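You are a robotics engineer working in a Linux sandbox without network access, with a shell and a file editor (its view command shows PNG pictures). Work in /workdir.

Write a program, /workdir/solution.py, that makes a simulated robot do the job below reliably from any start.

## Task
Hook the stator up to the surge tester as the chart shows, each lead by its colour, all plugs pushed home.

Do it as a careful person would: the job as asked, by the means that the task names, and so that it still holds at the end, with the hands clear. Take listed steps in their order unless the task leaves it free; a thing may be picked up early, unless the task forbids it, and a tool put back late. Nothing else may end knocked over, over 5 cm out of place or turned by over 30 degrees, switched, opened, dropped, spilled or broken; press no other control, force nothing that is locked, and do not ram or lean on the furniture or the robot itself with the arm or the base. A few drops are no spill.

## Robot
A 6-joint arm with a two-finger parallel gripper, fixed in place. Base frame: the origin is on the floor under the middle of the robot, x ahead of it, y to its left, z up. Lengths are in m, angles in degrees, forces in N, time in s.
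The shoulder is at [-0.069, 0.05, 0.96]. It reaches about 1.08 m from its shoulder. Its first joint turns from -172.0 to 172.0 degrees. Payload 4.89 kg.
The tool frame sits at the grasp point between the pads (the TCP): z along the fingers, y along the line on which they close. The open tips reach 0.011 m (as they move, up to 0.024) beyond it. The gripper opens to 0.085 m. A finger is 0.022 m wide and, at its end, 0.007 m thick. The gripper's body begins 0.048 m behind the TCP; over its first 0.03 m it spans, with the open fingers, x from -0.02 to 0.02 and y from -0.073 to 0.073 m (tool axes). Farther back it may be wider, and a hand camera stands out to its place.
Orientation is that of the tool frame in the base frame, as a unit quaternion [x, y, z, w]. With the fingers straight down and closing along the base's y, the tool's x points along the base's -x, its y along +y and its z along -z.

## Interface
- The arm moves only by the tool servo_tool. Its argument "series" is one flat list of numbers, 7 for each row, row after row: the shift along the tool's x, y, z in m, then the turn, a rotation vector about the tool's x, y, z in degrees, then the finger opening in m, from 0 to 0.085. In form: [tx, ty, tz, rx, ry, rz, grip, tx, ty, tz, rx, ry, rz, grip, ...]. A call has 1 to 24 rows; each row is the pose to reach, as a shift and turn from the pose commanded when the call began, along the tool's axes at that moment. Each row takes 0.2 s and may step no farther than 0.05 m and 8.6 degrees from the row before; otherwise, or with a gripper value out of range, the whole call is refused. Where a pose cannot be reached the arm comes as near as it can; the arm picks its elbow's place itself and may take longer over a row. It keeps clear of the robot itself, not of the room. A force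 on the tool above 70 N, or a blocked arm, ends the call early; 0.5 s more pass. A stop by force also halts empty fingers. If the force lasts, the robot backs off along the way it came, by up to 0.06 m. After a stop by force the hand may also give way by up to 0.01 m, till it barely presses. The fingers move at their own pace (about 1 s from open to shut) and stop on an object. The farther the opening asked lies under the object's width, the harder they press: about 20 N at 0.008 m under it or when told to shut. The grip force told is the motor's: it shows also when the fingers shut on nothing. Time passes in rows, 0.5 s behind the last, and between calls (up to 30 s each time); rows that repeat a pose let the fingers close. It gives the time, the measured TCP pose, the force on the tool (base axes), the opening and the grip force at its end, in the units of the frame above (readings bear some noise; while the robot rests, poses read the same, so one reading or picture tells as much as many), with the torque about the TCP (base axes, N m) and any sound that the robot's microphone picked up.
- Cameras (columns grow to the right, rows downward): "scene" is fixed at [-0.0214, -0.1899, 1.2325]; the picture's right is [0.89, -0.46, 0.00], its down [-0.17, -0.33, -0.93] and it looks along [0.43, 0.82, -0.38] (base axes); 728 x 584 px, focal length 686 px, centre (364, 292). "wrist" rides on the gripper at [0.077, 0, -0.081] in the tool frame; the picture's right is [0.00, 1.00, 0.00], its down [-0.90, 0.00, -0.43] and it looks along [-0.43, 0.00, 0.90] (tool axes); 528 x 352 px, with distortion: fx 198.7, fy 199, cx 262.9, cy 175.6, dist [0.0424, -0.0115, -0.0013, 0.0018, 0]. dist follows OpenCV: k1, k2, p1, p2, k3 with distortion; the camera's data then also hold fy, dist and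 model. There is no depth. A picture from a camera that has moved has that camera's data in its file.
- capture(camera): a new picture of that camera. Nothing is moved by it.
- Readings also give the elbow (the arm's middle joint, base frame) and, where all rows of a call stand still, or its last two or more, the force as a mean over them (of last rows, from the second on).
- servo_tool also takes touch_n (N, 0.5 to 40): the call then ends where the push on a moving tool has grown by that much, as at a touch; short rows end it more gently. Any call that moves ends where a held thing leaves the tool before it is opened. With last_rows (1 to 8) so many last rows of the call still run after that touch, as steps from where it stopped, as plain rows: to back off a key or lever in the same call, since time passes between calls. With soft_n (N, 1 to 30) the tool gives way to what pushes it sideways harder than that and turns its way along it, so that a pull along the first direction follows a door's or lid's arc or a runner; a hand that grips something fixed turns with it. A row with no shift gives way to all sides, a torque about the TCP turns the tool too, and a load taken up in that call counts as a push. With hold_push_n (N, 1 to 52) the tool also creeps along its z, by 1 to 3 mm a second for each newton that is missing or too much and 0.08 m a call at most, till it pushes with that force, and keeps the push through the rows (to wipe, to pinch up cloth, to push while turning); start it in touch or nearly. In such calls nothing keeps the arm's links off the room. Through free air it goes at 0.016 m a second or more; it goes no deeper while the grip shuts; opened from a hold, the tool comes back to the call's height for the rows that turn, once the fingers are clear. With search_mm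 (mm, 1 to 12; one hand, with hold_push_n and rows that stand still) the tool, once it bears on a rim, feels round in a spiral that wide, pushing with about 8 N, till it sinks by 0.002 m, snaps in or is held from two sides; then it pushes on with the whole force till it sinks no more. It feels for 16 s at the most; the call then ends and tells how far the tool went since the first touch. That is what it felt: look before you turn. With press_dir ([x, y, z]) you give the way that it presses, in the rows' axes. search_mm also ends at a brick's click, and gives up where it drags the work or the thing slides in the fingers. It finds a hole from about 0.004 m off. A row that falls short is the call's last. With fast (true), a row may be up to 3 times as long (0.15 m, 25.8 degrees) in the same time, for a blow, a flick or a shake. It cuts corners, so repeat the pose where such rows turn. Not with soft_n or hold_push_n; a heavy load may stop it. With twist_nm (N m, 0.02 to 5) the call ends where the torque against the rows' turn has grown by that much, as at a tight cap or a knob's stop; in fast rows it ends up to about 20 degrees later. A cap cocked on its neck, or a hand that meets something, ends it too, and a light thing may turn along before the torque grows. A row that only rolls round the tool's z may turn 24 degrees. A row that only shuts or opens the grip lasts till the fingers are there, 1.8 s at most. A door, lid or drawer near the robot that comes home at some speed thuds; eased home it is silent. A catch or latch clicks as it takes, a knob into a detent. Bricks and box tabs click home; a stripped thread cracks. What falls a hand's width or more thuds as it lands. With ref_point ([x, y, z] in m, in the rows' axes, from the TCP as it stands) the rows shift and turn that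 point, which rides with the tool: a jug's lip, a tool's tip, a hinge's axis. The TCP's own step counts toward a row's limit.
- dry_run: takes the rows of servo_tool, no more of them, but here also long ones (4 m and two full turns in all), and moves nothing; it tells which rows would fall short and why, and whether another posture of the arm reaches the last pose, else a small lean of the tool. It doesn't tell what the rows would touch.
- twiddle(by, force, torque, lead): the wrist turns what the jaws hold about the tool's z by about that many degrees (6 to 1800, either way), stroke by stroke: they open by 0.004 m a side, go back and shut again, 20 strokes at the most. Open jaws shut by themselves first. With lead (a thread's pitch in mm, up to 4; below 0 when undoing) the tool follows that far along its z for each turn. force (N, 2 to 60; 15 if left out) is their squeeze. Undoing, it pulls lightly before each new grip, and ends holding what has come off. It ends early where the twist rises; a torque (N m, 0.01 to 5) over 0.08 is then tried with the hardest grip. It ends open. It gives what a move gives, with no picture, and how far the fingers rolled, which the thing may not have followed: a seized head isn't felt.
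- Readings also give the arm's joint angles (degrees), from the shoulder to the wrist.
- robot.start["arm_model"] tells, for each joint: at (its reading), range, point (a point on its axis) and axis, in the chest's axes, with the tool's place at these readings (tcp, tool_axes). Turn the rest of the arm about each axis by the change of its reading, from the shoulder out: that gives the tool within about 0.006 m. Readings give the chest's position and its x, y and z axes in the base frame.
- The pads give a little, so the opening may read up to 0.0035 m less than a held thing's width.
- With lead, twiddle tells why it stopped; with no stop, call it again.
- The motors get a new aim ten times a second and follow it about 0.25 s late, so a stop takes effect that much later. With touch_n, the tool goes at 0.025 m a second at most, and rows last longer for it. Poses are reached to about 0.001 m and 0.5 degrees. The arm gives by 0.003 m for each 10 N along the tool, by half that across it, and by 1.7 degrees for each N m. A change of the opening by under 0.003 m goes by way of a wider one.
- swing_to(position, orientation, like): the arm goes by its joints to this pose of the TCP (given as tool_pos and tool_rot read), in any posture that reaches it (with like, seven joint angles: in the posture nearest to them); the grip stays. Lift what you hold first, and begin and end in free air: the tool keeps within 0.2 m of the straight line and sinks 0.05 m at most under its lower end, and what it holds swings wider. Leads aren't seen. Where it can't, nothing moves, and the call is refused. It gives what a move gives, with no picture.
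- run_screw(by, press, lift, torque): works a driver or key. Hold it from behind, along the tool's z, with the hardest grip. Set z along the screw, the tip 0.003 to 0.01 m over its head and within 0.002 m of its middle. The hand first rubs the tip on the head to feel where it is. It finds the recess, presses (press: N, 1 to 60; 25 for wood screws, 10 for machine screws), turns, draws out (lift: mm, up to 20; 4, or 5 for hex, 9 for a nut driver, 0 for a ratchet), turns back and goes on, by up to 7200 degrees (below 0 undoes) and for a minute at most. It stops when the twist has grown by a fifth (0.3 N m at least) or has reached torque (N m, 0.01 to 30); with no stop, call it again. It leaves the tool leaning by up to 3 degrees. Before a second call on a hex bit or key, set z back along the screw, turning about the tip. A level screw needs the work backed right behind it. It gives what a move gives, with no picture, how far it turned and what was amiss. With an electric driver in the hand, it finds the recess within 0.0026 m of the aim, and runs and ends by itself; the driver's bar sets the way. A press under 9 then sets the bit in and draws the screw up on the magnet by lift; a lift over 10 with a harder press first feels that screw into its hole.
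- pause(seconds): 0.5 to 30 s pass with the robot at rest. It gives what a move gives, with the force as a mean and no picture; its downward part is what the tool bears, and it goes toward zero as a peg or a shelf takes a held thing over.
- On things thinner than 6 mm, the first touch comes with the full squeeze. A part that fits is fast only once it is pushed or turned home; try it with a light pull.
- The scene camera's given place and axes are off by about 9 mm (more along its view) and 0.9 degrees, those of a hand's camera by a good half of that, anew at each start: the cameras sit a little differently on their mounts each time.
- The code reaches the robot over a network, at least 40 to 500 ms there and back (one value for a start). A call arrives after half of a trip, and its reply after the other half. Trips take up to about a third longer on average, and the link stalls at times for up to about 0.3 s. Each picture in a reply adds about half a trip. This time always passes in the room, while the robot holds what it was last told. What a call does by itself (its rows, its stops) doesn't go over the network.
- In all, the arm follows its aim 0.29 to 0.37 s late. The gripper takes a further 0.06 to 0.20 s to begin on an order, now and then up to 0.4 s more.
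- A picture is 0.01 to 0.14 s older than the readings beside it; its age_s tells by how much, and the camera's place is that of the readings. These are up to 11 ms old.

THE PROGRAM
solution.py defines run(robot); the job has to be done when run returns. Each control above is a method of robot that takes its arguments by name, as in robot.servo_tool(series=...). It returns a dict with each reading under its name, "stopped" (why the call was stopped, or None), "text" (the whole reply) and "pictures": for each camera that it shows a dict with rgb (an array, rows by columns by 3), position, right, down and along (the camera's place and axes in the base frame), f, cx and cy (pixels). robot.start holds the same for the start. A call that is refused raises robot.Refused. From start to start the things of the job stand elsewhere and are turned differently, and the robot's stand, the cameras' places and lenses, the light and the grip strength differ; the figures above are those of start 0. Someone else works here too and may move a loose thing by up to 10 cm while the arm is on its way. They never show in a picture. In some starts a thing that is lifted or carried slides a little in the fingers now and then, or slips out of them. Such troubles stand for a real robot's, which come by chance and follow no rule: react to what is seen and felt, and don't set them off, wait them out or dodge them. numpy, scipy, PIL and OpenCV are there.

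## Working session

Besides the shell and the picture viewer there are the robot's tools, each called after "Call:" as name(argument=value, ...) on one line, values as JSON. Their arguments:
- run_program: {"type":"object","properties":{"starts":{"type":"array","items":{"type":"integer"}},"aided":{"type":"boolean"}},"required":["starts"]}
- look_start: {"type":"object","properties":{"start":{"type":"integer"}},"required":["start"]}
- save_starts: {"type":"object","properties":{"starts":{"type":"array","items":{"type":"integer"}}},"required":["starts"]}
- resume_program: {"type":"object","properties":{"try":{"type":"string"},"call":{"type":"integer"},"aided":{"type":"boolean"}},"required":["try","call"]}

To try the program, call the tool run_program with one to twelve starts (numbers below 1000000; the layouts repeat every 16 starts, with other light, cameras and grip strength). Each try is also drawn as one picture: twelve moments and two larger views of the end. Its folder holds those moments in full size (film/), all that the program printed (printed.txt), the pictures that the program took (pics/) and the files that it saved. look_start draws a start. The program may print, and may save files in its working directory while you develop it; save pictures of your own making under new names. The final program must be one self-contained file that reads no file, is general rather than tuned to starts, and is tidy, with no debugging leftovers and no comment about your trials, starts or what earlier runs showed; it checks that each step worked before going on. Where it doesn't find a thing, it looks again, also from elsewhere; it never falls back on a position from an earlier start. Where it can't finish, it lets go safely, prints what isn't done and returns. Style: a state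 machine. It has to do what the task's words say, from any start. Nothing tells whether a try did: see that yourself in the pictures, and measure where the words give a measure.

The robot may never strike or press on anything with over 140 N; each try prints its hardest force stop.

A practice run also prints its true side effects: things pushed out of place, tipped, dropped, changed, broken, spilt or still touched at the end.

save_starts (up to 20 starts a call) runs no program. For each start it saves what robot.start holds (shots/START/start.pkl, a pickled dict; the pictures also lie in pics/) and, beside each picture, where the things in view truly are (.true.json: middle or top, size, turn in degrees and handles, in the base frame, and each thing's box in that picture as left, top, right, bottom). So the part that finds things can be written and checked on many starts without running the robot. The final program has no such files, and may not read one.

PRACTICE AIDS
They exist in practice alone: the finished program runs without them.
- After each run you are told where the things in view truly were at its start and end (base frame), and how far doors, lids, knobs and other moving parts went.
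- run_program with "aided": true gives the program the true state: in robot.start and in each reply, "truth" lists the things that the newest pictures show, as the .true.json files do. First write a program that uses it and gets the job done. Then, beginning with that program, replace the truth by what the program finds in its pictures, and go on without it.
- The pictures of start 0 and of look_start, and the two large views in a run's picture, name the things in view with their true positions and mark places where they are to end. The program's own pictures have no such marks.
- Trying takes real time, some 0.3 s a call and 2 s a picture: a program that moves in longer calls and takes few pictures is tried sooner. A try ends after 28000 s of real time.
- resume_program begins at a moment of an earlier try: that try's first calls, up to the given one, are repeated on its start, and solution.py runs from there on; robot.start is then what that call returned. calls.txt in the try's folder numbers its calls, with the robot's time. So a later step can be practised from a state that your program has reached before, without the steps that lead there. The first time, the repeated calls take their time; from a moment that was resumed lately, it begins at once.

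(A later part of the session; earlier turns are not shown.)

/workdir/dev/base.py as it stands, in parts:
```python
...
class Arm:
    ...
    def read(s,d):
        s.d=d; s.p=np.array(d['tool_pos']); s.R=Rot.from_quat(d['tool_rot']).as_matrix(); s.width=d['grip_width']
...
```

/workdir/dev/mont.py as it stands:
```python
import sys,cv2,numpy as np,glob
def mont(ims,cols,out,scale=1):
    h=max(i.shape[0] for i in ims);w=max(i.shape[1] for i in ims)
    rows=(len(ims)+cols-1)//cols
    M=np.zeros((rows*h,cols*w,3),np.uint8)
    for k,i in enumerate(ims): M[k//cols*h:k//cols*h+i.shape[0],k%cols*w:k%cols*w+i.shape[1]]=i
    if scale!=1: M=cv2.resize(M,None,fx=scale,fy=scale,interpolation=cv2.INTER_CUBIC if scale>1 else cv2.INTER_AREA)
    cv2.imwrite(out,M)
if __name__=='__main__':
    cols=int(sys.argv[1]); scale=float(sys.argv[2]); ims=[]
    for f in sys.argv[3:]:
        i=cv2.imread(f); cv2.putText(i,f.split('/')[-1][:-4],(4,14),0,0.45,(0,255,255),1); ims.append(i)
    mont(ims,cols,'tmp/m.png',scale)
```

View /workdir/tmp/m.png

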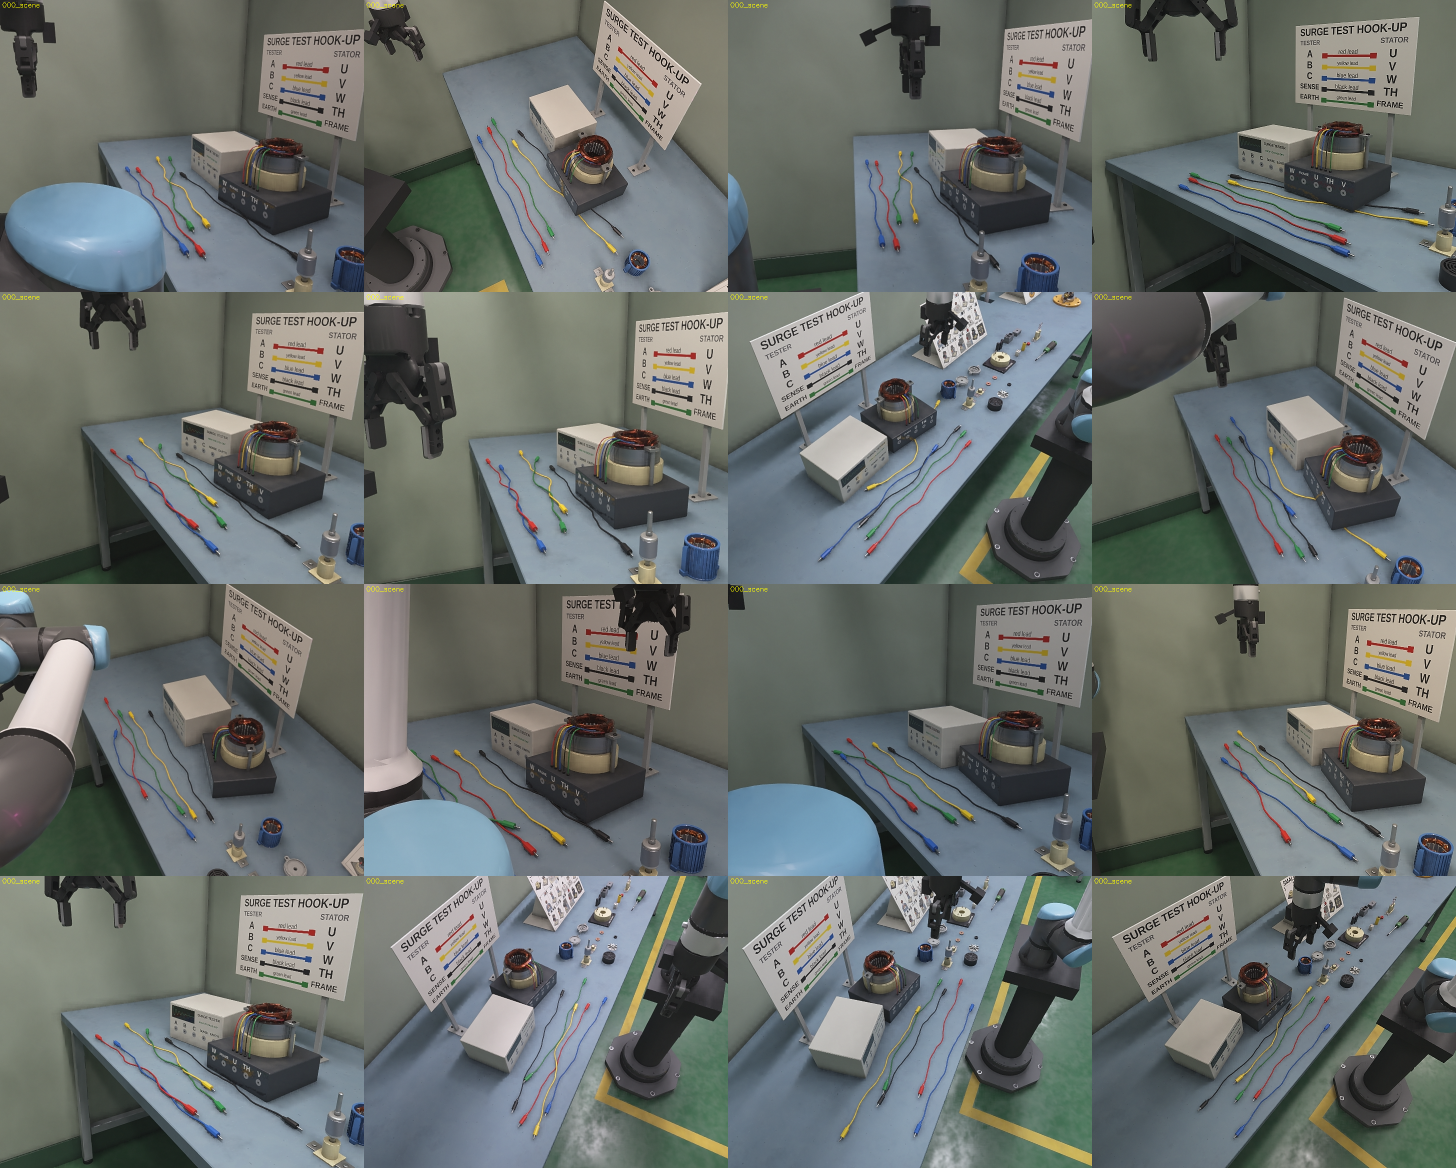

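```bash
cd /workdir; mkdir -p src; cat > src/p1_base.py <<'E'
"""Hook the stator up to the surge tester: five leads, ten plugs."""
import cv2
import numpy as np
from scipy import ndimage
from scipy.optimize import least_squares, linear_sum_assignment
from scipy.spatial.transform import Rotation

# Lengths are in metres, angles in radians, forces in newtons.
BENCH_Z = 0.74
SOCKET_HEIGHT, SOCKET_PITCH, RING_RADIUS, HOLE_RADIUS = 0.04, 0.04, 0.008, 0.0022
PANEL_WIDTH = 0.22
BODY_HALF, BODY_RADIUS, PIN_LENGTH, BOOT_LENGTH = 0.014, 0.0065, 0.013, 0.011
CABLE_RADIUS, LEAD_LENGTH = 0.0024, 0.47
COLOURS = ("red", "yellow", "green", "blue", "black")
CAMERA_MOUNT = np.array([0.0768, 0.0, -0.0814])
UP = np.array([0.0, 0.0, 1.0])
rad = np.radians


def heading(yaw):
    return np.array([np.cos(yaw), np.sin(yaw), 0.0])


def left_of(yaw):
    return np.array([-np.sin(yaw), np.cos(yaw), 0.0])


def wrap(angle):
    return (angle + np.pi) % (2 * np.pi) - np.pi


def at_height(point, z):
    return np.array([point[0], point[1], z])


def turn(rotvec):
    return Rotation.from_rotvec(rotvec).as_matrix()


def turn_between(start, end):
    """The rotation vector, in the axes of `start`, that takes it to `end`."""
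    return Rotation.from_matrix(start.T @ end).as_rotvec()


def hand_axes(yaw, tilt, roll=0.0):
    """Fingers down, tips ahead by `tilt` along `yaw`, camera behind; `roll` leans the hand to the right."""
    ahead = heading(yaw)
    z = np.sin(tilt) * ahead - np.cos(tilt) * UP
    x = -np.cos(tilt) * ahead - np.sin(tilt) * UP
    return turn(ahead * roll) @ np.column_stack([x, np.cross(z, x), z])


def disc(radius):
    return cv2.getStructuringElement(cv2.MORPH_ELLIPSE, (2 * radius + 1, 2 * radius + 1))


# ---------------------------------------------------------------- the hand's shape

def tip_reach(opening):
    """How far the finger tips lie beyond the TCP."""
    return np.sqrt(0.0575 ** 2 - (opening / 2 - 0.0057) ** 2) - 0.033


def hand_parts(opening):
    """Convex parts of the fingers and the palm: (outline in the tool's y and z, half width in x)."""
    pad, tip = opening / 2, tip_reach(opening)
    swing = rad(32.7) - np.arcsin((pad - 0.0057) / 0.0575)
    knuckle_y, knuckle_z = 0.0306 + 0.0318 * np.cos(swing), -0.0835 + 0.0318 * np.sin(swing)
    side = [
        ([(pad, tip), (pad + 0.008, tip), (pad + 0.008, tip - 0.038), (pad, tip - 0.038)], 0.011),
        ([(pad + 0.006, tip - 0.005), (pad + 0.013, tip - 0.008), (pad + 0.015, tip - 0.04),
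          (pad + 0.003, tip - 0.04)], 0.009),
        ([(pad + 0.002, tip - 0.039), (pad + 0.014, tip - 0.038), (pad + 0.032, tip - 0.048),
          (pad + 0.028, tip - 0.058), (pad + 0.002, tip - 0.05)], 0.0145),
        ([(pad + 0.031, tip - 0.047), (knuckle_y + 0.007, knuckle_z), (knuckle_y, knuckle_z - 0.007),
          (pad + 0.019, tip - 0.052)], 0.0145),
        ([(pad + 0.001, tip - 0.043), (pad + 0.013, tip - 0.039), (0.021, -0.08), (0.007, -0.074)], 0.0195),
        ([(knuckle_y, knuckle_z + 0.005), (knuckle_y, knuckle_z - 0.007), (0.03, -0.091), (0.03, -0.075)], 0.014),
    ]
    parts = [(np.array(outline) * (sign, 1), half) for outline, half in side for sign in (1, -1)]
    palm = np.array([(-0.02, -0.063), (0.02, -0.063), (0.038, -0.083), (0.038, -0.1), (-0.038, -0.1), (-0.038, -0.083)])
    return parts + [(palm, 0.017)]


def prism_points(outline, half, spacing=0.008):
    """Points along the edges of an outline drawn out to either side in x."""
    rim = np.vstack([np.linspace(a, b, int(np.linalg.norm(b - a) / spacing) + 1, endpoint=False)
                     for a, b in zip(outline, np.roll(outline, -1, 0))])
    return np.vstack([np.column_stack([np.full(len(rim), x), rim]) for x in (-half, 0.0, half)])


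def hand_points(opening):
    """Points on the whole hand with its camera and its side box, in the tool frame."""
    points = [prism_points(*part) for part in hand_parts(opening)]
    around = np.linspace(0, 2 * np.pi, 16, endpoint=False)
    for z in np.arange(-0.092, -0.24, -0.02):
        points.append(np.column_stack([0.04 * np.cos(around), 0.04 * np.sin(around), np.full(16, z)]))
    cube = np.array([(x, y, z) for x in (-1, 0, 1) for y in (-1, 0, 1) for z in (-1, 0, 1)])
    points.append(cube * (0.012, 0.02, 0.021) + (-0.046, 0, -0.099))
    points.append(cube * (0.02, 0.018, 0.02) + (0.084, 0, -0.095))
    return np.vstack(points)


# ---------------------------------------------------------------- pictures

class View:
    """A picture and its camera. `mount` corrects the camera's told place: a shift and a turn in its own axes."""

    def __init__(self, picture, mount=None, tool=None, opening=None):
        self.rgb = np.asarray(picture["rgb"], np.float32)
        u, _, vt = np.linalg.svd(np.column_stack([picture["right"], picture["down"], picture["along"]]))
        self.told_axes, self.told_place = u @ vt, np.array(picture["position"], float)
        self.focal = np.array([picture["f"], picture.get("fy", picture["f"])], float)
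        self.centre = np.array([picture["cx"], picture["cy"]], float)
        self.dist = np.array(picture.get("dist", np.zeros(5)), float)
        self.size = np.array(self.rgb.shape[1::-1])
        self.tool, self.opening = tool, opening
        self.set_mount(np.zeros(6) if mount is None else mount)

    def set_mount(self, mount):
        self.place = self.told_place + self.told_axes @ mount[:3]
        self.axes = self.told_axes @ turn(mount[3:])

    def project(self, points):
        """Pixels of points; what lies behind or far beside the camera lands outside the picture."""
        local = (points - self.place) @ self.axes
        depth = np.maximum(local[..., 2], 1e-4)
        x, y = local[..., 0] / depth, local[..., 1] / depth
        k1, k2, p1, p2 = self.dist[:4]
        r2 = np.minimum(x * x + y * y, 3.2)
        scale = 1 + k1 * r2 + k2 * r2 * r2
        x, y = np.clip(x, -6, 6), np.clip(y, -6, 6)
        bent = np.stack([x * scale + 2 * p1 * x * y + p2 * (r2 + 2 * x * x),
                         y * scale + 2 * p2 * x * y + p1 * (r2 + 2 * y * y)], -1)
        return bent * self.focal + self.centre

    def rays(self, pixels):
        plain = (np.asarray(pixels, float).reshape(-1, 1, 2) - self.centre) / self.focal
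        plain = cv2.undistortPoints(plain, np.eye(3), self.dist).reshape(-1, 2)
        return np.column_stack([plain, np.ones(len(plain))]) @ self.axes.T

    def on_level(self, pixels, z):
        """Where the rays through these pixels meet the height z."""
        rays = self.rays(pixels)
        return self.place + rays * ((z - self.place[2]) / np.minimum(rays[:, 2:], -1e-3))

    def sample(self, image, points, outside=0.0):
        """An image of this view's size, read at a grid of points in space."""
        pixels = self.project(points).astype(np.float32)
        return cv2.remap(image, pixels[..., 0], pixels[..., 1], cv2.INTER_LINEAR,
                         borderMode=cv2.BORDER_CONSTANT, borderValue=outside)

    def hand_mask(self, margin=3):
        """The pixels that the hand may cover."""
        mask = np.zeros(self.rgb.shape[:2], np.uint8)
        if self.tool is not None:
            axes, tcp = self.tool
            for part in hand_parts(self.opening):
                pixels = self.project(prism_points(*part) @ axes.T + tcp)
                cv2.fillConvexPoly(mask, cv2.convexHull(np.round(pixels * 16).astype(np.int32)), 1, shift=4)
        return cv2.dilate(mask, disc(margin)) > 0


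def hue_masks(rgb):
    """Pixels that have the hue of a coloured lead, whatever the light."""
    hue, saturation, value = cv2.split(cv2.cvtColor(rgb / np.float32(255), cv2.COLOR_RGB2HSV))
    lit = value > 0.12
    return {"red": lit & (saturation > 0.45) & ((hue < 14) | (hue > 340)),
            "yellow": lit & (saturation > 0.45) & (hue > 36) & (hue < 66),
            "green": lit & (saturation > 0.36) & (hue > 95) & (hue < 165),
            "blue": lit & (saturation > 0.52) & (hue > 205) & (hue < 235)}


def find_work_area(views):
    """Middle of the coloured leads on the bench and the yaw that faces across them, or None."""
    strands = []
    for view in views:
        for colour, mask in hue_masks(view.rgb).items():
            mask = mask.astype(np.uint8)
            mask &= 1 - cv2.dilate(cv2.morphologyEx(mask, cv2.MORPH_OPEN, disc(7)), disc(5))
            count, labels = cv2.connectedComponents(cv2.dilate(mask, disc(4)))
            for label in range(1, count):
                rows, columns = np.nonzero((labels == label) & (mask > 0))
                if len(rows) < 40:
                    continue
                points = view.on_level(np.column_stack([columns, rows]), BENCH_Z)[:, :2]
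                along = np.linalg.svd(points - points.mean(0), full_matrices=False)[2][0]
                offsets = (points - points.mean(0)) @ along
                middle, length = points.mean(0) + along * (offsets.max() + offsets.min()) / 2, np.ptp(offsets)
                if 0.15 < length < 1.4 * LEAD_LENGTH and 0.25 < np.linalg.norm(middle) < 1.05:
                    strands.append((colour, middle, np.arctan2(along[1], along[0]), length))
    groups = [[s for s in strands if np.linalg.norm(s[1] - middle) < 0.25 and abs(np.sin(s[2] - angle)) < 0.45]
              for _, middle, angle, _ in strands]
    groups = [group for group in groups if len({s[0] for s in group}) >= 3]
    if not groups:
        return None
    group = max(groups, key=lambda g: sum(s[3] ** 2 for s in g))
    weights = np.array([s[3] ** 3 for s in group])
    middle = at_height(np.average([s[1] for s in group], 0, weights), BENCH_Z)
    yaw = np.angle(np.sum(weights * np.exp(2j * np.array([s[2] for s in group])))) / 2 + np.pi / 2
    return middle, wrap(yaw if heading(yaw) @ middle > 0 else yaw + np.pi)
E
cat > dev/t_area.py <<'E'
import sys,os,pickle,json; sys.path.insert(0,'src'); sys.path.insert(0,'dev')
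from p1_base import *
from mont import mont
for s in sorted(int(x) for x in os.listdir('shots')):
    d=pickle.load(open(f'shots/{s}/start.pkl','rb'))
    t=json.load(open(f'shots/{s}/pics/000_scene.true.json'))
    c=np.mean([x['centre'] for x in t['things'] if 'test lead' in x['name'] and 'black' not in x['name']],0)
    out=[]
    for cams in (['scene'],['scene','wrist']):
        r=find_work_area([View(d['pictures'][c_]) for c_ in cams])
        out.append(None if r is None else (np.round((r[0]-c)[:2]*100).astype(int).tolist(),round(np.degrees(r[1]))))
    print(s,s%16,*out,end=' | ' if s%3 else '\n')
C0=np.array([-0.0015,0.0008,-0.0056,-0.0032,0.0162,-0.0043])
L=[l for l in pickle.load(open('runs/003_start0/log.pkl','rb'))+pickle.load(open('runs/006_start0/log.pkl','rb')) if l['cam']=='wrist']
ims=[]
for k in (0,8,10,14):
    l=L[k]; v=View(l['pic'],C0,None,l['width']); v.tool=(l['R'],v.told_place-l['R']@CAMERA_MOUNT)
    m=v.hand_mask(0).astype(np.uint8); im=np.ascontiguousarray((255*(v.rgb[...,::-1]/255)**.6).astype(np.uint8))
    im=cv2.resize(im,None,fx=2,fy=2); m=cv2.resize(m,None,fx=2,fy=2,interpolation=0)
    cv2.drawContours(im,cv2.findContours(m,cv2.RETR_LIST,1)[0],-1,(0,255,255),1); ims.append(im[360:,200:860])
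mont(ims,2,'tmp/m.png')
E
python3 dev/t_area.py
```

```text
0 0 ([2, 1], -4) ([2, 1], -4)
1 1 ([3, 6], -44) ([3, 6], -44) | 2 2 ([0, -3], 1) ([0, -3], 1) | 3 3 ([1, 4], 0) ([1, 4], 0)
4 4 ([-3, -5], 4) ([-3, -5], 4) | 5 5 ([10, 5], -48) ([9, 5], -48) | 6 6 ([0, 0], -1) ([0, -1], -1)
7 7 ([-2, 1], 0) ([-3, -1], 1) | 8 8 ([-7, 12], 0) ([-7, 12], 0) | 9 9 ([3, 1], -2) ([3, 0], -2)
10 10 ([-3, 5], 0) ([-3, 5], 0) | 11 11 ([-2, -6], -1) ([-2, -6], -1) | 12 12 ([1, -2], -1) ([-1, 0], -1)
13 13 ([2, -5], 6) ([2, -5], 6) | 14 14 ([-2, 7], 1) ([-2, 7], 1) | 15 15 ([-2, 0], -1) ([-2, 0], -1)
16 0 ([-1, -2], -2) ([-1, -2], -2) | 17 1 ([-2, 6], -42) ([-2, 6], -42) | 18 2 ([3, 2], 0) ([3, 2], 0)
19 3 ([0, 5], -3) ([1, 4], -2) | 20 4 ([2, 6], 4) ([2, 6], 4) | 21 5 ([6, 3], -46) ([6, 3], -46)
22 6 ([0, 3], 0) ([0, 3], 0) | 23 7 None ([-1, -1], 0) | 24 8 None None
25 9 ([-2, 11], -4) ([-2, 11], -4) | 26 10 None ([-4, 4], 0) | 27 11 ([-1, -4], 2) ([-1, -4], 2)
28 12 ([-2, 1], -1) ([-2, 1], -1) | 29 13 None None | 30 14 ([-2, 2], 2) ([-2, 2], 2)
31 15 ([2, -2], -2) ([2, -2], -2) | 32 0 ([-3, -7], -1) ([-3, -7], -1) | 33 1 ([3, 3], -44) ([3, 3], -44)
34 2 ([-4, 3], 0) ([-4, 3], 0) | 35 3 None None | 36 4 ([-4, -7], 8) ([-4, -7], 8)
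37 5 ([2, -1], -46) ([1, -1], -46) | 38 6 None None | 39 7 None None
40 8 ([0, 2], 5) ([0, 2], 5) | 41 9 ([-8, 17], -3) ([-8, 17], -3) | 42 10 ([-4, 3], 0) ([-4, 3], 0)
43 11 ([1, -5], -2) ([1, -5], -2) | 44 12 None None | 45 13 ([0, -1], 4) ([0, -1], 4)
46 14 ([1, 6], 1) ([-2, 4], 0) | 47 15 ([-1, 1], -1) ([-3, -3], -1) | 5001 9 None None
77778 2 ([3, 2], -1) ([3, 2], -1)
123459 3 ([0, 0], 1) ([0, 0], 1)
161816 8 ([1, 5], 4) ([0, 5], 4) | 271831 7 ([-9, 3], -2) ([-9, 3], -2) | 314150 6 None None | 654324 4 ([-1, -1], 6) ([-2, 0], 4)
999989 5 ([6, 4], -47) ([6, 4], -47) | 
```

View /workdir/tmp/m.png

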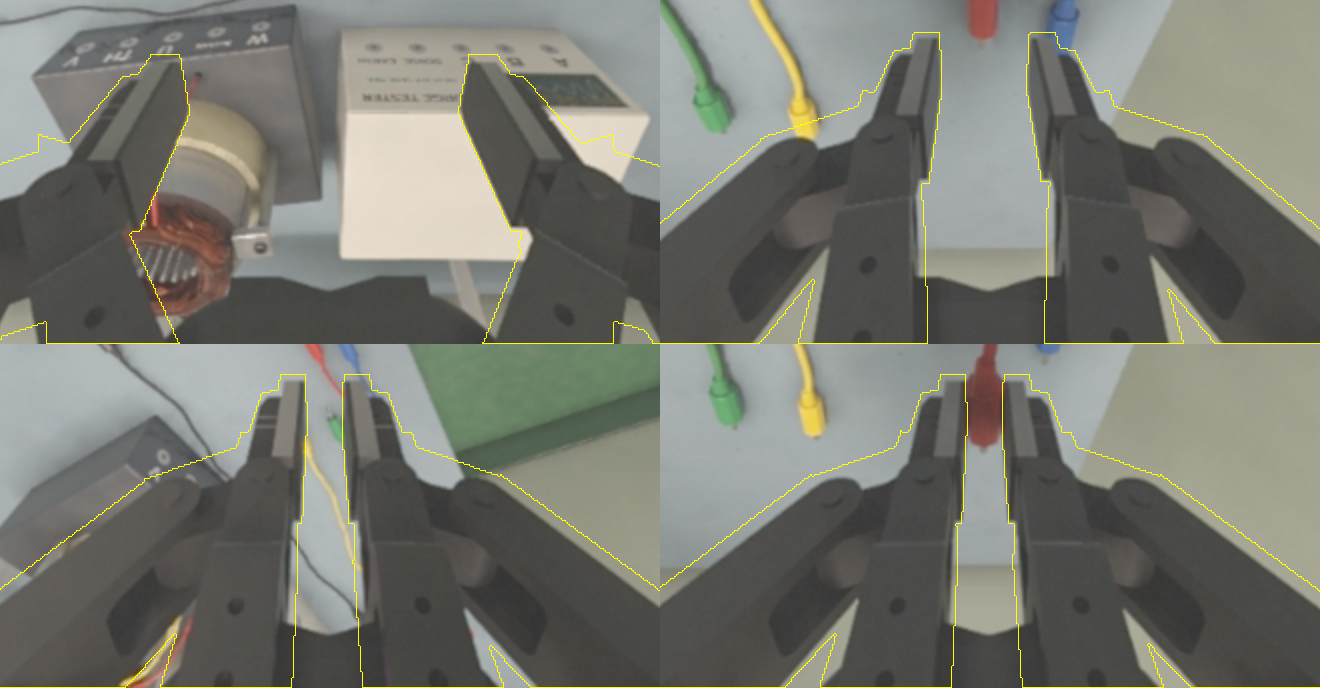

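```bash
cd /workdir; python3 - <<'E'
s=open('src/p1_base.py').read()
s=s.replace("[(-0.02, -0.063), (0.02, -0.063), (0.038, -0.083), (0.038, -0.1), (-0.038, -0.1), (-0.038, -0.083)]","[(-0.02, -0.047), (0.02, -0.047), (0.038, -0.064), (0.038, -0.1), (-0.038, -0.1), (-0.038, -0.064)]")
a=s.index("def hue_masks"); b=s.index("def find_work_area")
s=s[:a]+'''def tint(rgb, ground):
    """Hue (degrees) and strength of a colour's departure from the ground's colour, whatever the brightness."""
    ratio = (rgb + 6) / (ground + 6)
    red, green, blue = np.moveaxis(ratio / ratio.sum(-1, keepdims=True), -1, 0)
    x, y = red - (green + blue) / 2, (green - blue) * 0.866
    return np.degrees(np.arctan2(y, x)), np.hypot(x, y)


def hue_masks(rgb, ground, least):
    """Per lead colour, the pixels that have its hue at least so strongly."""
    hue, strength = tint(rgb, ground)
    return {colour: (strength > least) & (np.abs((hue - middle + 180) % 360 - 180) < spread)
            for colour, (middle, spread) in HUES.items()}


'''+s[b:]
s=s.replace('''        for colour, mask in hue_masks(view.rgb).items():
            mask = mask.astype(np.uint8)
            mask &= 1 - cv2.dilate(cv2.morphologyEx(mask, cv2.MORPH_OPEN, disc(7)), disc(5))
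''','''        ground = cv2.medianBlur(view.rgb.astype(np.uint8), 31).astype(np.float32)
        bluish = ground[..., 2] > 0.97 * ground[..., 1]
        for colour, mask in hue_masks(view.rgb, ground, 0.07).items():
            mask = (mask & bluish & (view.rgb.max(2) > 35)).astype(np.uint8)
''')
s=s.replace('''CAMERA_MOUNT =''','''HUES = {"red": (-3, 20), "yellow": (42, 22), "green": (115, 40), "blue": (215, 30)}
CAMERA_MOUNT =''')
open('src/p1_base.py','w').write(s)
E
python3 dev/t_area.py
```

```text
0 0 ([-3, -3], 0) ([-3, -4], 0)
1 1 ([4, 6], -44) ([2, 5], -44) | 2 2 ([0, -1], 1) ([0, -1], 0) | 3 3 ([2, 5], 0) ([1, 5], -1)
4 4 ([0, 0], 7) ([-1, 1], 5) | 5 5 ([6, 4], -46) ([5, 3], -46) | 6 6 ([0, 0], 0) ([1, -1], 0)
7 7 ([-1, 7], 0) ([1, 4], 0) | 8 8 ([0, -1], 4) ([0, -1], 5) | 9 9 ([2, -2], 1) ([2, -3], 1)
10 10 ([-2, 6], 0) ([-2, 5], 0) | 11 11 ([-4, 0], 2) ([-3, -1], 0) | 12 12 ([0, -5], -1) ([-1, -3], -1)
13 13 ([-4, -2], 2) ([-4, -2], 2) | 14 14 ([0, 6], 1) ([-1, 4], 1) | 15 15 ([0, 0], -1) ([0, -1], -1)
16 0 ([1, 0], -5) ([0, -2], -4) | 17 1 ([-2, 6], -42) ([-1, 6], -43) | 18 2 ([3, 2], 0) ([3, 1], 0)
19 3 ([-1, -2], 1) ([-1, -1], 1) | 20 4 None ([-4, 1], 0) | 21 5 ([7, 1], -48) ([5, 2], -47)
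22 6 ([0, 3], 1) ([-1, 4], 1) | 23 7 ([0, 0], -1) ([0, -1], -1) | 24 8 ([-1, 1], 5) ([-2, 1], 4)
25 9 ([1, 0], 1) ([1, 3], -1) | 26 10 ([-3, 4], 0) ([-3, 2], 0) | 27 11 ([-2, -1], 0) ([-2, -3], -1)
28 12 ([-2, 2], -1) ([-2, 1], -1) | 29 13 ([-2, -2], 2) ([-1, -3], 3) | 30 14 ([-7, 0], 0) ([-7, 0], 0)
31 15 ([-1, -3], -1) ([-1, -3], -1) | 32 0 ([1, -3], -4) ([0, -3], -3) | 33 1 ([3, 3], -45) ([2, 3], -45)
34 2 ([0, 1], 1) ([-1, -1], 1) | 35 3 ([0, -1], 2) ([-1, -1], 1) | 36 4 ([-3, -4], 8) ([-3, -4], 7)
37 5 ([0, -2], -47) ([-1, -1], -46) | 38 6 ([-3, 1], 1) ([-2, 0], 1) | 39 7 ([-1, 0], -1) ([-2, 0], -1)
40 8 ([-2, 4], 5) ([-2, 3], 4) | 41 9 ([-1, 1], 0) ([0, 1], -1) | 42 10 ([-4, 4], 0) ([-4, 3], 0)
43 11 ([-3, 2], 1) ([-3, 1], -1) | 44 12 ([-2, -1], -1) ([0, -2], -1) | 45 13 ([-2, -1], 3) ([-3, -1], 2)
46 14 ([2, 5], 1) ([0, 3], 1) | 47 15 ([-1, 1], -1) ([-1, -1], -1) | 5001 9 ([1, 4], 0) ([1, 4], 0)
77778 2 ([4, 6], -1) ([4, 6], -1)
123459 3 ([0, 1], 1) ([1, 0], 1)
161816 8 ([3, 2], 5) ([1, 2], 4) | 271831 7 ([-2, -1], -2) ([-2, 1], -2) | 314150 6 ([-1, -2], 0) ([-1, 0], 2) | 654324 4 ([-3, -2], 7) ([-3, -1], 6)
999989 5 ([6, 4], -47) ([6, 4], -46) | 
```

```bash
cd /workdir; cat > src/p2_panel.py <<'E'


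# ---------------------------------------------------------------- the two socket panels

PATCH_STEP = 0.0005
LABEL_RISE = 0.0205


def ring_pattern(shades, step, blur):
    """A socket's look from the front; `shades` are those of the face, the ring and the hole."""
    fine = np.arange(-64, 65) * 0.00025
    radius = np.hypot(*np.meshgrid(fine, fine))
    pattern = np.select([radius < HOLE_RADIUS, radius < RING_RADIUS], shades[:0:-1], shades[0]).astype(np.float32)
    pattern = cv2.GaussianBlur(pattern, (0, 0), blur / 0.00025)
    half, stride = int(0.0112 / step), round(step / 0.00025)
    picks = 64 + stride * np.arange(-half, half + 1)
    return pattern[np.ix_(picks, picks)]


def peak_offset(before, at, after):
    return 0.5 * (before - after) / min(before - 2 * at + after, -1e-9)


class Panel:
    """The front of a box with a row of five sockets. `pose`: the middle socket, the yaw into it, the row's slope."""

    def __init__(self, name, shades, depth, height, tower=None):
        self.name, self.shades, self.depth, self.height, self.tower = name, shades, depth, height, tower
        self.pose, self.labels = None, None

    @property
    def yaw(self):
        return self.pose[3]

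    def point(self, right, rise=0.0, pose=None):
        """Points on the face, to the right of the middle socket and above it."""
        pose = self.pose if pose is None else pose
        right, rise = np.asarray(right, float)[..., None], np.asarray(rise, float)[..., None]
        return pose[:3] - right * left_of(pose[3]) + (rise + right * pose[4]) * UP

    def socket(self, index):
        return self.point((index - 2) * SOCKET_PITCH)

    def distance(self, points):
        """How far points are from the box and from what stands on it."""
        ahead, aside = (points - self.pose[:3]) @ heading(self.yaw), (points - self.pose[:3]) @ left_of(self.yaw)
        height = points[..., 2] - self.pose[2] + SOCKET_HEIGHT
        blocks = [(0.0, self.depth, PANEL_WIDTH / 2, self.height)] + ([self.tower] if self.tower else [])
        distances = []
        for front, back, half_width, top in blocks:
            beyond = np.stack([np.maximum(front - ahead, ahead - back), np.abs(aside) - half_width, height - top])
            distances.append(np.linalg.norm(np.maximum(beyond, 0), axis=0) + np.minimum(beyond.max(0), 0))
        return np.min(distances, 0)

    def marks(self, step, blur):
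        """What can be told apart on the face, as (right, rise, pattern): the rings and, once seen, the labels."""
        rights = (np.arange(5) - 2) * SOCKET_PITCH
        ring = ring_pattern(self.shades, step, blur)
        marks = [(right, 0.0, ring) for right in rights]
        stride = round(step / PATCH_STEP)
        for right, label in zip(rights, self.labels or ()):
            smooth = cv2.GaussianBlur(label, (0, 0), 0.5 * stride)
            rows, columns = (size // 2 % stride for size in label.shape)
            marks.append((right, LABEL_RISE, smooth[rows::stride, columns::stride]))
        return marks

    def patch(self, view, image, right, rise, half_size, outside=0.0):
        """A piece of the face as seen from the front, row 0 at the top."""
        rows, columns = np.mgrid[-half_size[0]:half_size[0] + 1, -half_size[1]:half_size[1] + 1] * PATCH_STEP
        return view.sample(image, self.point(right + columns, rise - rows), outside)

    def sight(self, view, window):
        """The marks that show in this view within `window` of their places, as (view, right, rise, pixel)."""
        to_face = self.pose[:3] - view.place
        if to_face @ heading(self.yaw) < 0.35 * np.linalg.norm(to_face):
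            return []
        grey = view.rgb.mean(2)
        hidden = view.hand_mask(2).astype(np.float32)
        margin, sightings = int(window / PATCH_STEP), []
        for right, rise, pattern in self.marks(PATCH_STEP, 0.75 * np.linalg.norm(to_face) / view.focal[0]):
            half_size = np.array(pattern.shape) // 2 + margin
            scores = cv2.matchTemplate(self.patch(view, grey, right, rise, half_size), pattern, cv2.TM_CCOEFF_NORMED)
            _, best, _, (column, row) = cv2.minMaxLoc(scores)
            if best < 0.84 or min(row, column) == 0 or max(row, column) == 2 * margin:
                continue
            seen_right = right + (column - margin + peak_offset(*scores[row, column - 1:column + 2])) * PATCH_STEP
            seen_rise = rise - (row - margin + peak_offset(*scores[row - 1:row + 2, column])) * PATCH_STEP
            if self.patch(view, hidden, seen_right, seen_rise, np.array(pattern.shape) // 2 - 4, 1.0).mean() < 0.02:
                sightings.append((view, right, rise, view.project(self.point(seen_right, seen_rise))))
        return sightings

    def misses(self, sightings, pose):
        """Pixels between where the marks were seen and where this pose puts them."""
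        return np.array([view.project(self.point(right, rise, pose)) - pixel
                         for view, right, rise, pixel in sightings]).ravel()

    def search(self, view, around, yaw):
        """Look for the panel all over the bench near `around`; sets the pose and tells whether it was found."""
        step = 0.0015
        ahead, right = np.meshgrid(np.arange(-0.2, 0.25, step), np.arange(-0.5, 0.5, step), indexing="ij")
        level = at_height(around, BENCH_Z + SOCKET_HEIGHT)
        grid = level + ahead[..., None] * heading(yaw) - right[..., None] * left_of(yaw)
        grey = view.rgb.mean(2)
        marks = self.marks(step, 0.0013)
        maps = {}
        for _, rise, pattern in marks:
            if id(pattern) not in maps:
                maps[id(pattern)] = ndimage.maximum_filter(match_upright(view, grey, grid, rise, pattern, step), 3)
        turns = rad(np.arange(-50, 50.1, 1.0))[:, None]
        best = (0.0, None)
        for anchor, _, pattern in marks:
            rows, columns = strongest_peaks(maps[id(pattern)], 30)
            score = 0.0
            for offset, _, other in marks:
                places = np.broadcast_arrays(rows + (offset - anchor) * np.sin(turns) / step,
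                                             columns + (offset - anchor) * np.cos(turns) / step)
                score = score + np.maximum(ndimage.map_coordinates(maps[id(other)], places, order=1) - 0.45, 0)
            which, peak = np.unravel_index(np.argmax(score), score.shape)
            if score[which, peak] > best[0]:
                facing = yaw + turns[which, 0]
                middle = grid[rows[peak], columns[peak]] + anchor * left_of(facing)
                best = (score[which, peak], np.r_[middle, facing, 0.0])
        if best[0] < 1.0:
            return False
        before, self.pose = self.pose, best[1]
        sightings = self.sight(view, 0.008)
        if len(sightings) < 5 or not self.fit(sightings, (0.02, 0.02, 0.002, 0.2, 0.005)):
            self.pose = before
            return False
        return True

    def fit(self, sightings, spread):
        """Move the pose, by about `spread` at most, to agree with the sightings; tells whether they then do."""
        result = least_squares(lambda change: np.r_[self.misses(sightings, self.pose + change * spread) / 0.25, change],
                               np.zeros(5), loss="soft_l1")
        pose = self.pose + result.x * spread
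        if np.median(np.abs(self.misses(sightings, pose))) > 0.5:
            return False
        self.pose = pose
        return True

    def learn_labels(self, view):
        grey = view.rgb.mean(2)
        self.labels = [self.patch(view, grey, (index - 2) * SOCKET_PITCH, LABEL_RISE, (18, 39)) for index in range(5)]


def match_upright(view, grey, grid, rise, pattern, step):
    """Correlation of the picture with a pattern that stands upright `rise` above each point of a level grid."""
    centred = (pattern - pattern.mean()).astype(np.float32)
    flat = np.ones((1, pattern.shape[1]), np.float32)
    total = squares = product = 0.0
    for row, weights in enumerate(centred):
        layer = view.sample(grey, grid + (rise + (len(pattern) // 2 - row) * step) * UP)
        total = total + cv2.filter2D(layer, -1, flat)
        squares = squares + cv2.filter2D(layer * layer, -1, flat)
        product = product + cv2.filter2D(layer, -1, weights[None])
    variation = np.maximum(squares - total ** 2 / pattern.size, 0) + 9.0 * pattern.size
    return product / np.sqrt(variation * np.sum(centred ** 2))


def strongest_peaks(scores, count):
    labels, found = ndimage.label(scores == ndimage.maximum_filter(scores, 9))
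    rows, columns = np.round(ndimage.center_of_mass(labels > 0, labels, range(1, found + 1))).astype(int).T
    order = np.argsort(-scores[rows, columns])[:count]
    return rows[order], columns[order]


def calibrate(panels, sightings, mount):
    """Fit the hand camera's mount and the panels' poses to all sightings; returns the mount and the typical miss."""
    views = {sighting[0] for seen in sightings for sighting in seen}
    mount_spread = np.repeat([0.005, 0.01], 3)

    def misses(values):
        for view in views:
            view.set_mount(values[:6])
        return np.concatenate([panel.misses(seen, pose)
                               for panel, seen, pose in zip(panels, sightings, values[6:].reshape(-1, 5))])

    def residuals(values):
        poses = values[6:].reshape(-1, 5)
        return np.r_[misses(values) / 0.25, values[:6] / mount_spread,
                     (poses[:, 2] - BENCH_Z - SOCKET_HEIGHT) / 0.001, poses[:, 4] / 0.005]

    start = np.concatenate([mount] + [panel.pose for panel in panels])
    values = least_squares(residuals, start, x_scale=0.001, loss="soft_l1").x
    for panel, pose in zip(panels, values[6:].reshape(-1, 5)):
        panel.pose = pose
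    return values[:6], np.median(np.abs(misses(values)))
E
cat > src/p4_arm.py <<'E'


# ---------------------------------------------------------------- the arm

class Pose:
    """A place of the TCP and the hand's yaw, tilt and roll there (see hand_axes)."""

    def __init__(self, place, yaw, tilt=0.0, roll=0.0):
        self.place, self.yaw, self.tilt, self.roll = np.array(place, float), yaw, tilt, roll
        self.axes = hand_axes(yaw, tilt, roll)

    @classmethod
    def from_axes(cls, place, axes):
        yaw, roll, pitch = Rotation.from_matrix(axes * (-1, 1, -1)).as_euler("ZXY")
        return cls(place, yaw, -pitch, roll)

    @classmethod
    def with_camera_at(cls, camera, yaw, tilt=0.0, roll=0.0):
        return cls(camera - hand_axes(yaw, tilt, roll) @ CAMERA_MOUNT, yaw, tilt, roll)

    def shifted(self, shift):
        return Pose(self.place + shift, self.yaw, self.tilt, self.roll)

    def raised_to(self, z):
        return self.shifted(max(z - self.place[2], 0.0) * UP)

    def carry(self, points):
        """Points of the tool frame in the base frame."""
        return points @ self.axes.T + self.place

    def steps_to(self, goal, stride, swing=rad(7.5)):
        """Poses on the straight way to the goal. The hand turns the way round that never points it at the robot."""
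        bearings = [np.arctan2(pose.place[1], pose.place[0]) for pose in (self, goal)]
        yaw_change = wrap(goal.yaw - bearings[1]) - wrap(self.yaw - bearings[0]) + wrap(bearings[1] - bearings[0])
        angles = np.array([yaw_change, goal.tilt - self.tilt, goal.roll - self.roll])
        shift = goal.place - self.place
        count = int(max(np.linalg.norm(shift) / stride, np.abs(angles).sum() / swing)) + 1
        return [Pose(self.place + shift * part, *((self.yaw, self.tilt, self.roll) + angles * part))
                for part in np.arange(1, count + 1) / count]


class Arm:
    """Moves, readings and pictures. Places are counted as the hand camera's data count them."""

    def __init__(self, robot):
        self.robot, self.model = robot, robot.start["arm_model"]
        self.chest = np.array(robot.start["chest position"])
        self.mount, self.offset = np.zeros(6), np.zeros(3)
        self.sounds = []
        self._read(robot.start)
        self.offset = robot.start["pictures"]["wrist"]["position"] - self.pose.carry(CAMERA_MOUNT)
        self._read(robot.start)
        self.grip = min(self.opening, 0.085)

    def _read(self, reply):
        self.pose = Pose.from_axes(reply["tool_pos"] + self.offset, Rotation.from_quat(reply["tool_rot"]).as_matrix())
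        self.opening = reply["grip_width"]
        self.force = np.array(reply.get("mean force", reply["force"]))
        self.joints = rad(reply["joint angles"])
        if reply.get("heard"):
            self.sounds.append(str(reply["heard"]))

    def _servo(self, rows, **options):
        """Run rows of (shift, turn) in the tool's axes; tells whether they all ran."""
        series = [float(value) for shift, rotvec in rows for value in (*shift, *np.degrees(rotvec), self.grip)]
        self.reply = self.robot.servo_tool(series=series, **options)
        self._read(self.reply)
        return not self.reply["stopped"]

    def follow(self, goals, stride=0.04, **options):
        """Go straight from goal to goal; tells whether the last one was reached."""
        steps = []
        for start, goal in zip([self.pose] + goals, goals):
            steps += start.steps_to(goal, stride)
        base = self.pose
        for first in range(0, len(steps), 22):
            part = steps[first:first + 22]
            rows = [(base.axes.T @ (pose.place - base.place), turn_between(base.axes, pose.axes)) for pose in part]
            base = part[-1]
            if not self._servo(rows, **options) or np.linalg.norm(self.pose.place - base.place) > 0.012:
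                return False
        return True

    def settle(self, goal, **options):
        """Go to a goal and take out what the arm falls short by."""
        for _ in range(3):
            if not self.follow([goal], 0.02, **options):
                return False
            if np.linalg.norm(self.pose.place - goal.place) < 0.0006:
                break
        return True

    def nudge(self, shift, stride=0.01, rest=0, **options):
        """Shift the commanded pose, whatever the tool bears on, then stand still for `rest` rows."""
        local = self.pose.axes.T @ shift
        count = min(int(np.linalg.norm(shift) / stride) + 1, 24 - rest)
        parts = list(np.arange(1, count + 1) / count) + [1.0] * rest
        return self._servo([(local * part, np.zeros(3)) for part in parts], **options)

    def set_grip(self, opening):
        self.grip = opening
        self.nudge(np.zeros(3), rest=2)

    def look(self):
        picture = self.robot.capture(camera="wrist")["pictures"]["wrist"]
        view = View(picture, self.mount, opening=self.opening)
        view.tool = self.pose.axes, view.told_place - self.pose.axes @ CAMERA_MOUNT
        return view

    def _forward(self, joints):
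        """The tool's axes and place at these joint angles, and how each joint moves it."""
        rotation, shift, lines = np.eye(3), self.chest.copy(), []
        for angle, point, axis in zip(joints - rad(self.model["at"]), self.model["point"], self.model["axis"]):
            lines.append((rotation @ point + shift, rotation @ axis))
            step = turn(np.multiply(axis, angle))
            rotation, shift = rotation @ step, shift + rotation @ (point - step @ point)
        place = rotation @ self.model["tcp"] + shift
        points, axes = np.array(lines).transpose(1, 0, 2)
        jacobian = np.hstack([np.cross(axes, place - points), 0.3 * axes]).T
        return rotation @ np.array(self.model["tool_axes"]).T, place, jacobian

    def reaches(self, pose):
        """Whether the arm gets to this pose in its present posture, with some room at its joints' ends."""
        bearing = np.arctan2(pose.place[1], pose.place[0])
        if abs(wrap(pose.yaw - bearing)) > rad(150):
            return False
        joints = np.r_[bearing - 0.2, rad([25, 0, 90, 115, 90]), wrap(bearing - pose.yaw) - 0.2]
        low, high = rad(self.model["range"]).T
        room = np.minimum(rad([5, 5, 0, 14, 5, 5, 5]), (high - low) / 2)
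        for _ in range(25):
            axes, place, jacobian = self._forward(joints)
            error = np.r_[pose.place - place, 0.3 * axes @ turn_between(axes, pose.axes)]
            if np.linalg.norm(error) < 0.0005:
                return True
            change = jacobian.T @ np.linalg.solve(jacobian @ jacobian.T + 1e-4 * np.eye(6), error)
            joints = np.clip(joints + change * min(1, 0.5 / np.abs(change).max()), low + room, high - room)
        return False
E
cat > dev/hooks.py <<'E'


# ======== development hooks
import pickle as _pk, time as _tm
class _Rec:
    def __init__(s, robot):
        s._r = robot; s.start = robot.start; s.Refused = robot.Refused; s.n = 0
        s.f = open('trace.txt', 'w'); s.p = open('calls.pkl', 'wb')
        _pk.dump((0, 'start', {}, {k: v for k, v in robot.start.items() if k != 'pictures'}), s.p)
    def note(s, *a):
        s.f.write('# ' + ' '.join(str(np.round(x, 4).tolist()) if isinstance(x, (np.ndarray, float)) else str(x) for x in a) + '\n'); s.f.flush()
    def keep(s, name, obj):
        _pk.dump((s.n, 'keep', name, obj), s.p); s.p.flush()
    def __getattr__(s, name):
        def call(**kw):
            d = getattr(s._r, name)(**kw); s.n += 1
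            _pk.dump((s.n, name, kw, {k: v for k, v in d.items() if k != 'pictures'}), s.p); s.p.flush()
            if 'tool_pos' in d:
                o = {k: (np.round(v, 2).tolist() if k == 'press_dir' else v) for k, v in kw.items() if k != 'series'}
                known = ('text','truth','pictures','tool_pos','tool_rot','elbow','chest position','chest axes','time_s','joint angles','stops so far',"joints allow a turn about the tool's z of",'force','mean force','wrist_torque','grip_width','grip_force')
                e = {k: str(v)[:(60 if k == 'stopped' else 200)] for k, v in d.items() if k not in known and v is not None and not k.startswith('stopped in')}
                s.f.write(f"{s.n} t{d['time_s']} r{len(kw.get('series', []))//7} {o or ''} p{d['tool_pos']} F{np.round(d.get('mean force', d['force']),1).tolist()} w{d['grip_width']} g{d['grip_force']} {e or ''}\n")
            else: s.f.write(f"{s.n} {name} {kw.get('camera','')}\n")
            s.f.flush()
            return d
        return call
E
cat > dev/e4.py <<'E'
def run(robot):
    robot=_Rec(robot); arm=Arm(robot)
    area=find_work_area([View(p) for p in robot.start['pictures'].values()])
    middle,yaw=area; robot.note('area',middle,yaw)
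    panels=[Panel('tester',(1.0,0.6,0.17),0.17,0.125),Panel('stator',(0.35,1.0,0.2),0.19,0.075,(0.012,0.19,0.09,0.185))]
    arm.grip=0.085
    f=heading(yaw)
    arm.follow([Pose.with_camera_at(middle-0.11*f+0.3*UP,yaw,rad(22))])
    views=[arm.look()]; robot.keep('view',(views[0].tool,arm.opening))
    t=_tm.process_time()
    ok=[p.search(views[0],middle+0.15*f,yaw) for p in panels]; robot.note(ok,[p.pose for p in panels],_tm.process_time()-t)
    if not all(ok): print('not found',ok); return
    seen=[p.sight(views[0],0.008) for p in panels]
    for p in panels:
        for dy,tilt,roll,d in [(-30,15,-10,0.24),(0,30,0,0.22),(30,15,10,0.24)]:
            axes=hand_axes(p.yaw+rad(dy),rad(tilt),rad(roll)); look=axes@[-0.3,0,0.954]
            while True:
                pose=Pose.with_camera_at(p.pose[:3]-look*d,p.yaw+rad(dy),rad(tilt),rad(roll))
                if min(q.distance(pose.carry(hand_points(0.085))).min() for q in panels)>0.03: break
                d+=0.01
            robot.note('d',d,arm.reaches(pose))
            arm.follow([pose]); v=arm.look(); views.append(v)
            for q,s in zip(panels,seen): s+=q.sight(v,0.012)
            arm.mount,miss=calibrate(panels,seen,arm.mount); robot.note([len(s) for s in seen],arm.mount,miss)
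    robot.keep('cal',(arm.mount,arm.offset,[p.pose for p in panels],middle,yaw))
    print('mount',np.round(arm.mount,4),'miss',round(miss,2),[len(s) for s in seen])
    front=np.mean([p.pose[:3] for p in panels],0); front[2]=BENCH_Z
    for side in (-0.24,0,0.24):
        arm.follow([Pose.with_camera_at(front-0.17*f+side*left_of(yaw)+0.31*UP,yaw,0)]); arm.look()
E
cat src/p1_base.py src/p2_panel.py src/p4_arm.py dev/hooks.py dev/e4.py > solution.py
python3 - <<'E'
import pickle,time
exec(open('/workdir/solution.py').read())
class R: start=pickle.load(open('/workdir/shots/0/start.pkl','rb'))
a=Arm(R); print(a.offset,a.pose.yaw,a.pose.tilt)
ax,pl,_=a._forward(rad([44.3,22.7,0,125.8,167.0,107.1,41.3])); print(pl,np.degrees([Pose.from_axes(pl,ax).yaw,Pose.from_axes(pl,ax).tilt]))
t=time.time()
for p,y in [((0.439,0.898),77),((0.451,0.935),90),((0.45,0.941),91),((0.502,0.882),88),((0.24,0.205),-90),((0.3,0.5),-100),((0.46,0.76),0)]:
    print(p,[a.reaches(Pose(np.r_[p,0.767]-0.009*heading(rad(y)),rad(y),rad(t_))) for t_ in (0,20,25,30,35,40)])
print(time.time()-t)
L=[l for l in pickle.load(open('/workdir/runs/003_start0/log.pkl','rb')) if l['cam']=='wrist']
for k in (0,3):
    l=L[k]; v=View(l['pic'],None,None,l['width']); v.tool=(l['R'],v.told_place-l['R']@CAMERA_MOUNT)
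    for p in [Panel('tester',(1.0,0.6,0.17),0.17,0.125),Panel('stator',(0.35,1.0,0.2),0.19,0.075)]:
        t=time.time(); print(p.search(v,np.array([0.48,0.55,0]),0.0),p.pose,time.time()-t)
E
```

```text
[-1.1e-03  4.0e-04 -1.0e-04] -0.0 -0.0
[0.40040947 0.4201911  0.83018054] [ 0.19475465 24.98196747]
(0.439, 0.898) [False, True, True, True, True, True]
(0.451, 0.935) [False, False, True, True, True, True]
(0.45, 0.941) [False, False, False, True, True, True]
(0.502, 0.882) [False, True, True, True, True, True]
(0.24, 0.205) [False, True, True, True, True, True]
(0.3, 0.5) [False, False, False, False, False, False]
(0.46, 0.76) [True, True, True, True, True, True]
0.08770298957824707
True [ 0.47849761  0.67371627  0.77096329 -0.00957453  0.00237357] 0.5537617206573486
True [ 0.46273559  0.41284066  0.77759445  0.13653363 -0.00148032] 0.4525315761566162
False None 0.4310574531555176
False None 0.45656633377075195
```

```bash
cd /workdir; python3 - <<'E'
s=open('src/p4_arm.py').read()
a=s.index("    def steps_to"); b=s.index("class Arm")
s=s[:a].rstrip()+"\n\n\n"+s[b:]
s=s.replace("steps += start.steps_to(goal, stride)","steps += self.steps(start, goal, stride)")
a=s.index("    def reaches")
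s=s[:a]+'''    def joints_at(self, pose):
        """The joint angles for a pose in the working posture, or None if it is out of reach or near a joint's end."""
        bearing = np.arctan2(pose.place[1], pose.place[0]) - 0.2
        joints = np.r_[bearing, rad([25, 0, 90, 115, 90]), bearing - pose.yaw]
        low, high = rad(self.model["range"]).T + rad([[4, 4, 0, 14, 4, 4, 4], [-4, -4, 0, -4, -4, -4, -4]])
        for _ in range(25):
            axes, place, jacobian = self._forward(joints)
            error = np.r_[pose.place - place, 0.3 * axes @ turn_between(axes, pose.axes)]
            if np.linalg.norm(error) < 0.0005:
                joints[6] = wrap(joints[6])
                return joints if low[6] <= joints[6] <= high[6] else None
            change = jacobian.T @ np.linalg.solve(jacobian @ jacobian.T + 1e-4 * np.eye(6), error)
            joints += change * min(1, 0.5 / np.abs(change).max())
            joints[:6] = np.clip(joints[:6], low[:6], high[:6])
        return None

    def reaches(self, pose):
        return self.joints_at(pose) is not None

    def steps(self, start, goal, stride):
        """Poses on the straight way from start to goal, turning the way round that the last joint allows."""
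        yaw_change = wrap(goal.yaw - start.yaw)
        if abs(yaw_change) > rad(8) or np.linalg.norm(goal.place - start.place) > 0.1:
            first = self.joints if start is self.pose else self.joints_at(start)
            last = self.joints_at(goal)
            if first is not None and last is not None:
                about = (last[0] - last[6]) - (first[0] - first[6])
                yaw_change = about + wrap(yaw_change - about)
        angles = np.array([yaw_change, goal.tilt - start.tilt, goal.roll - start.roll])
        shift = goal.place - start.place
        count = int(max(np.linalg.norm(shift) / stride, np.abs(angles).sum() / rad(8))) + 1
        return [Pose(start.place + shift * part, *((start.yaw, start.tilt, start.roll) + angles * part))
                for part in np.arange(1, count + 1) / count]
'''
open('src/p4_arm.py','w').write(s)
E
cat src/p1_base.py src/p2_panel.py src/p4_arm.py dev/hooks.py dev/e4.py > solution.py
```

```text
(no output)
```

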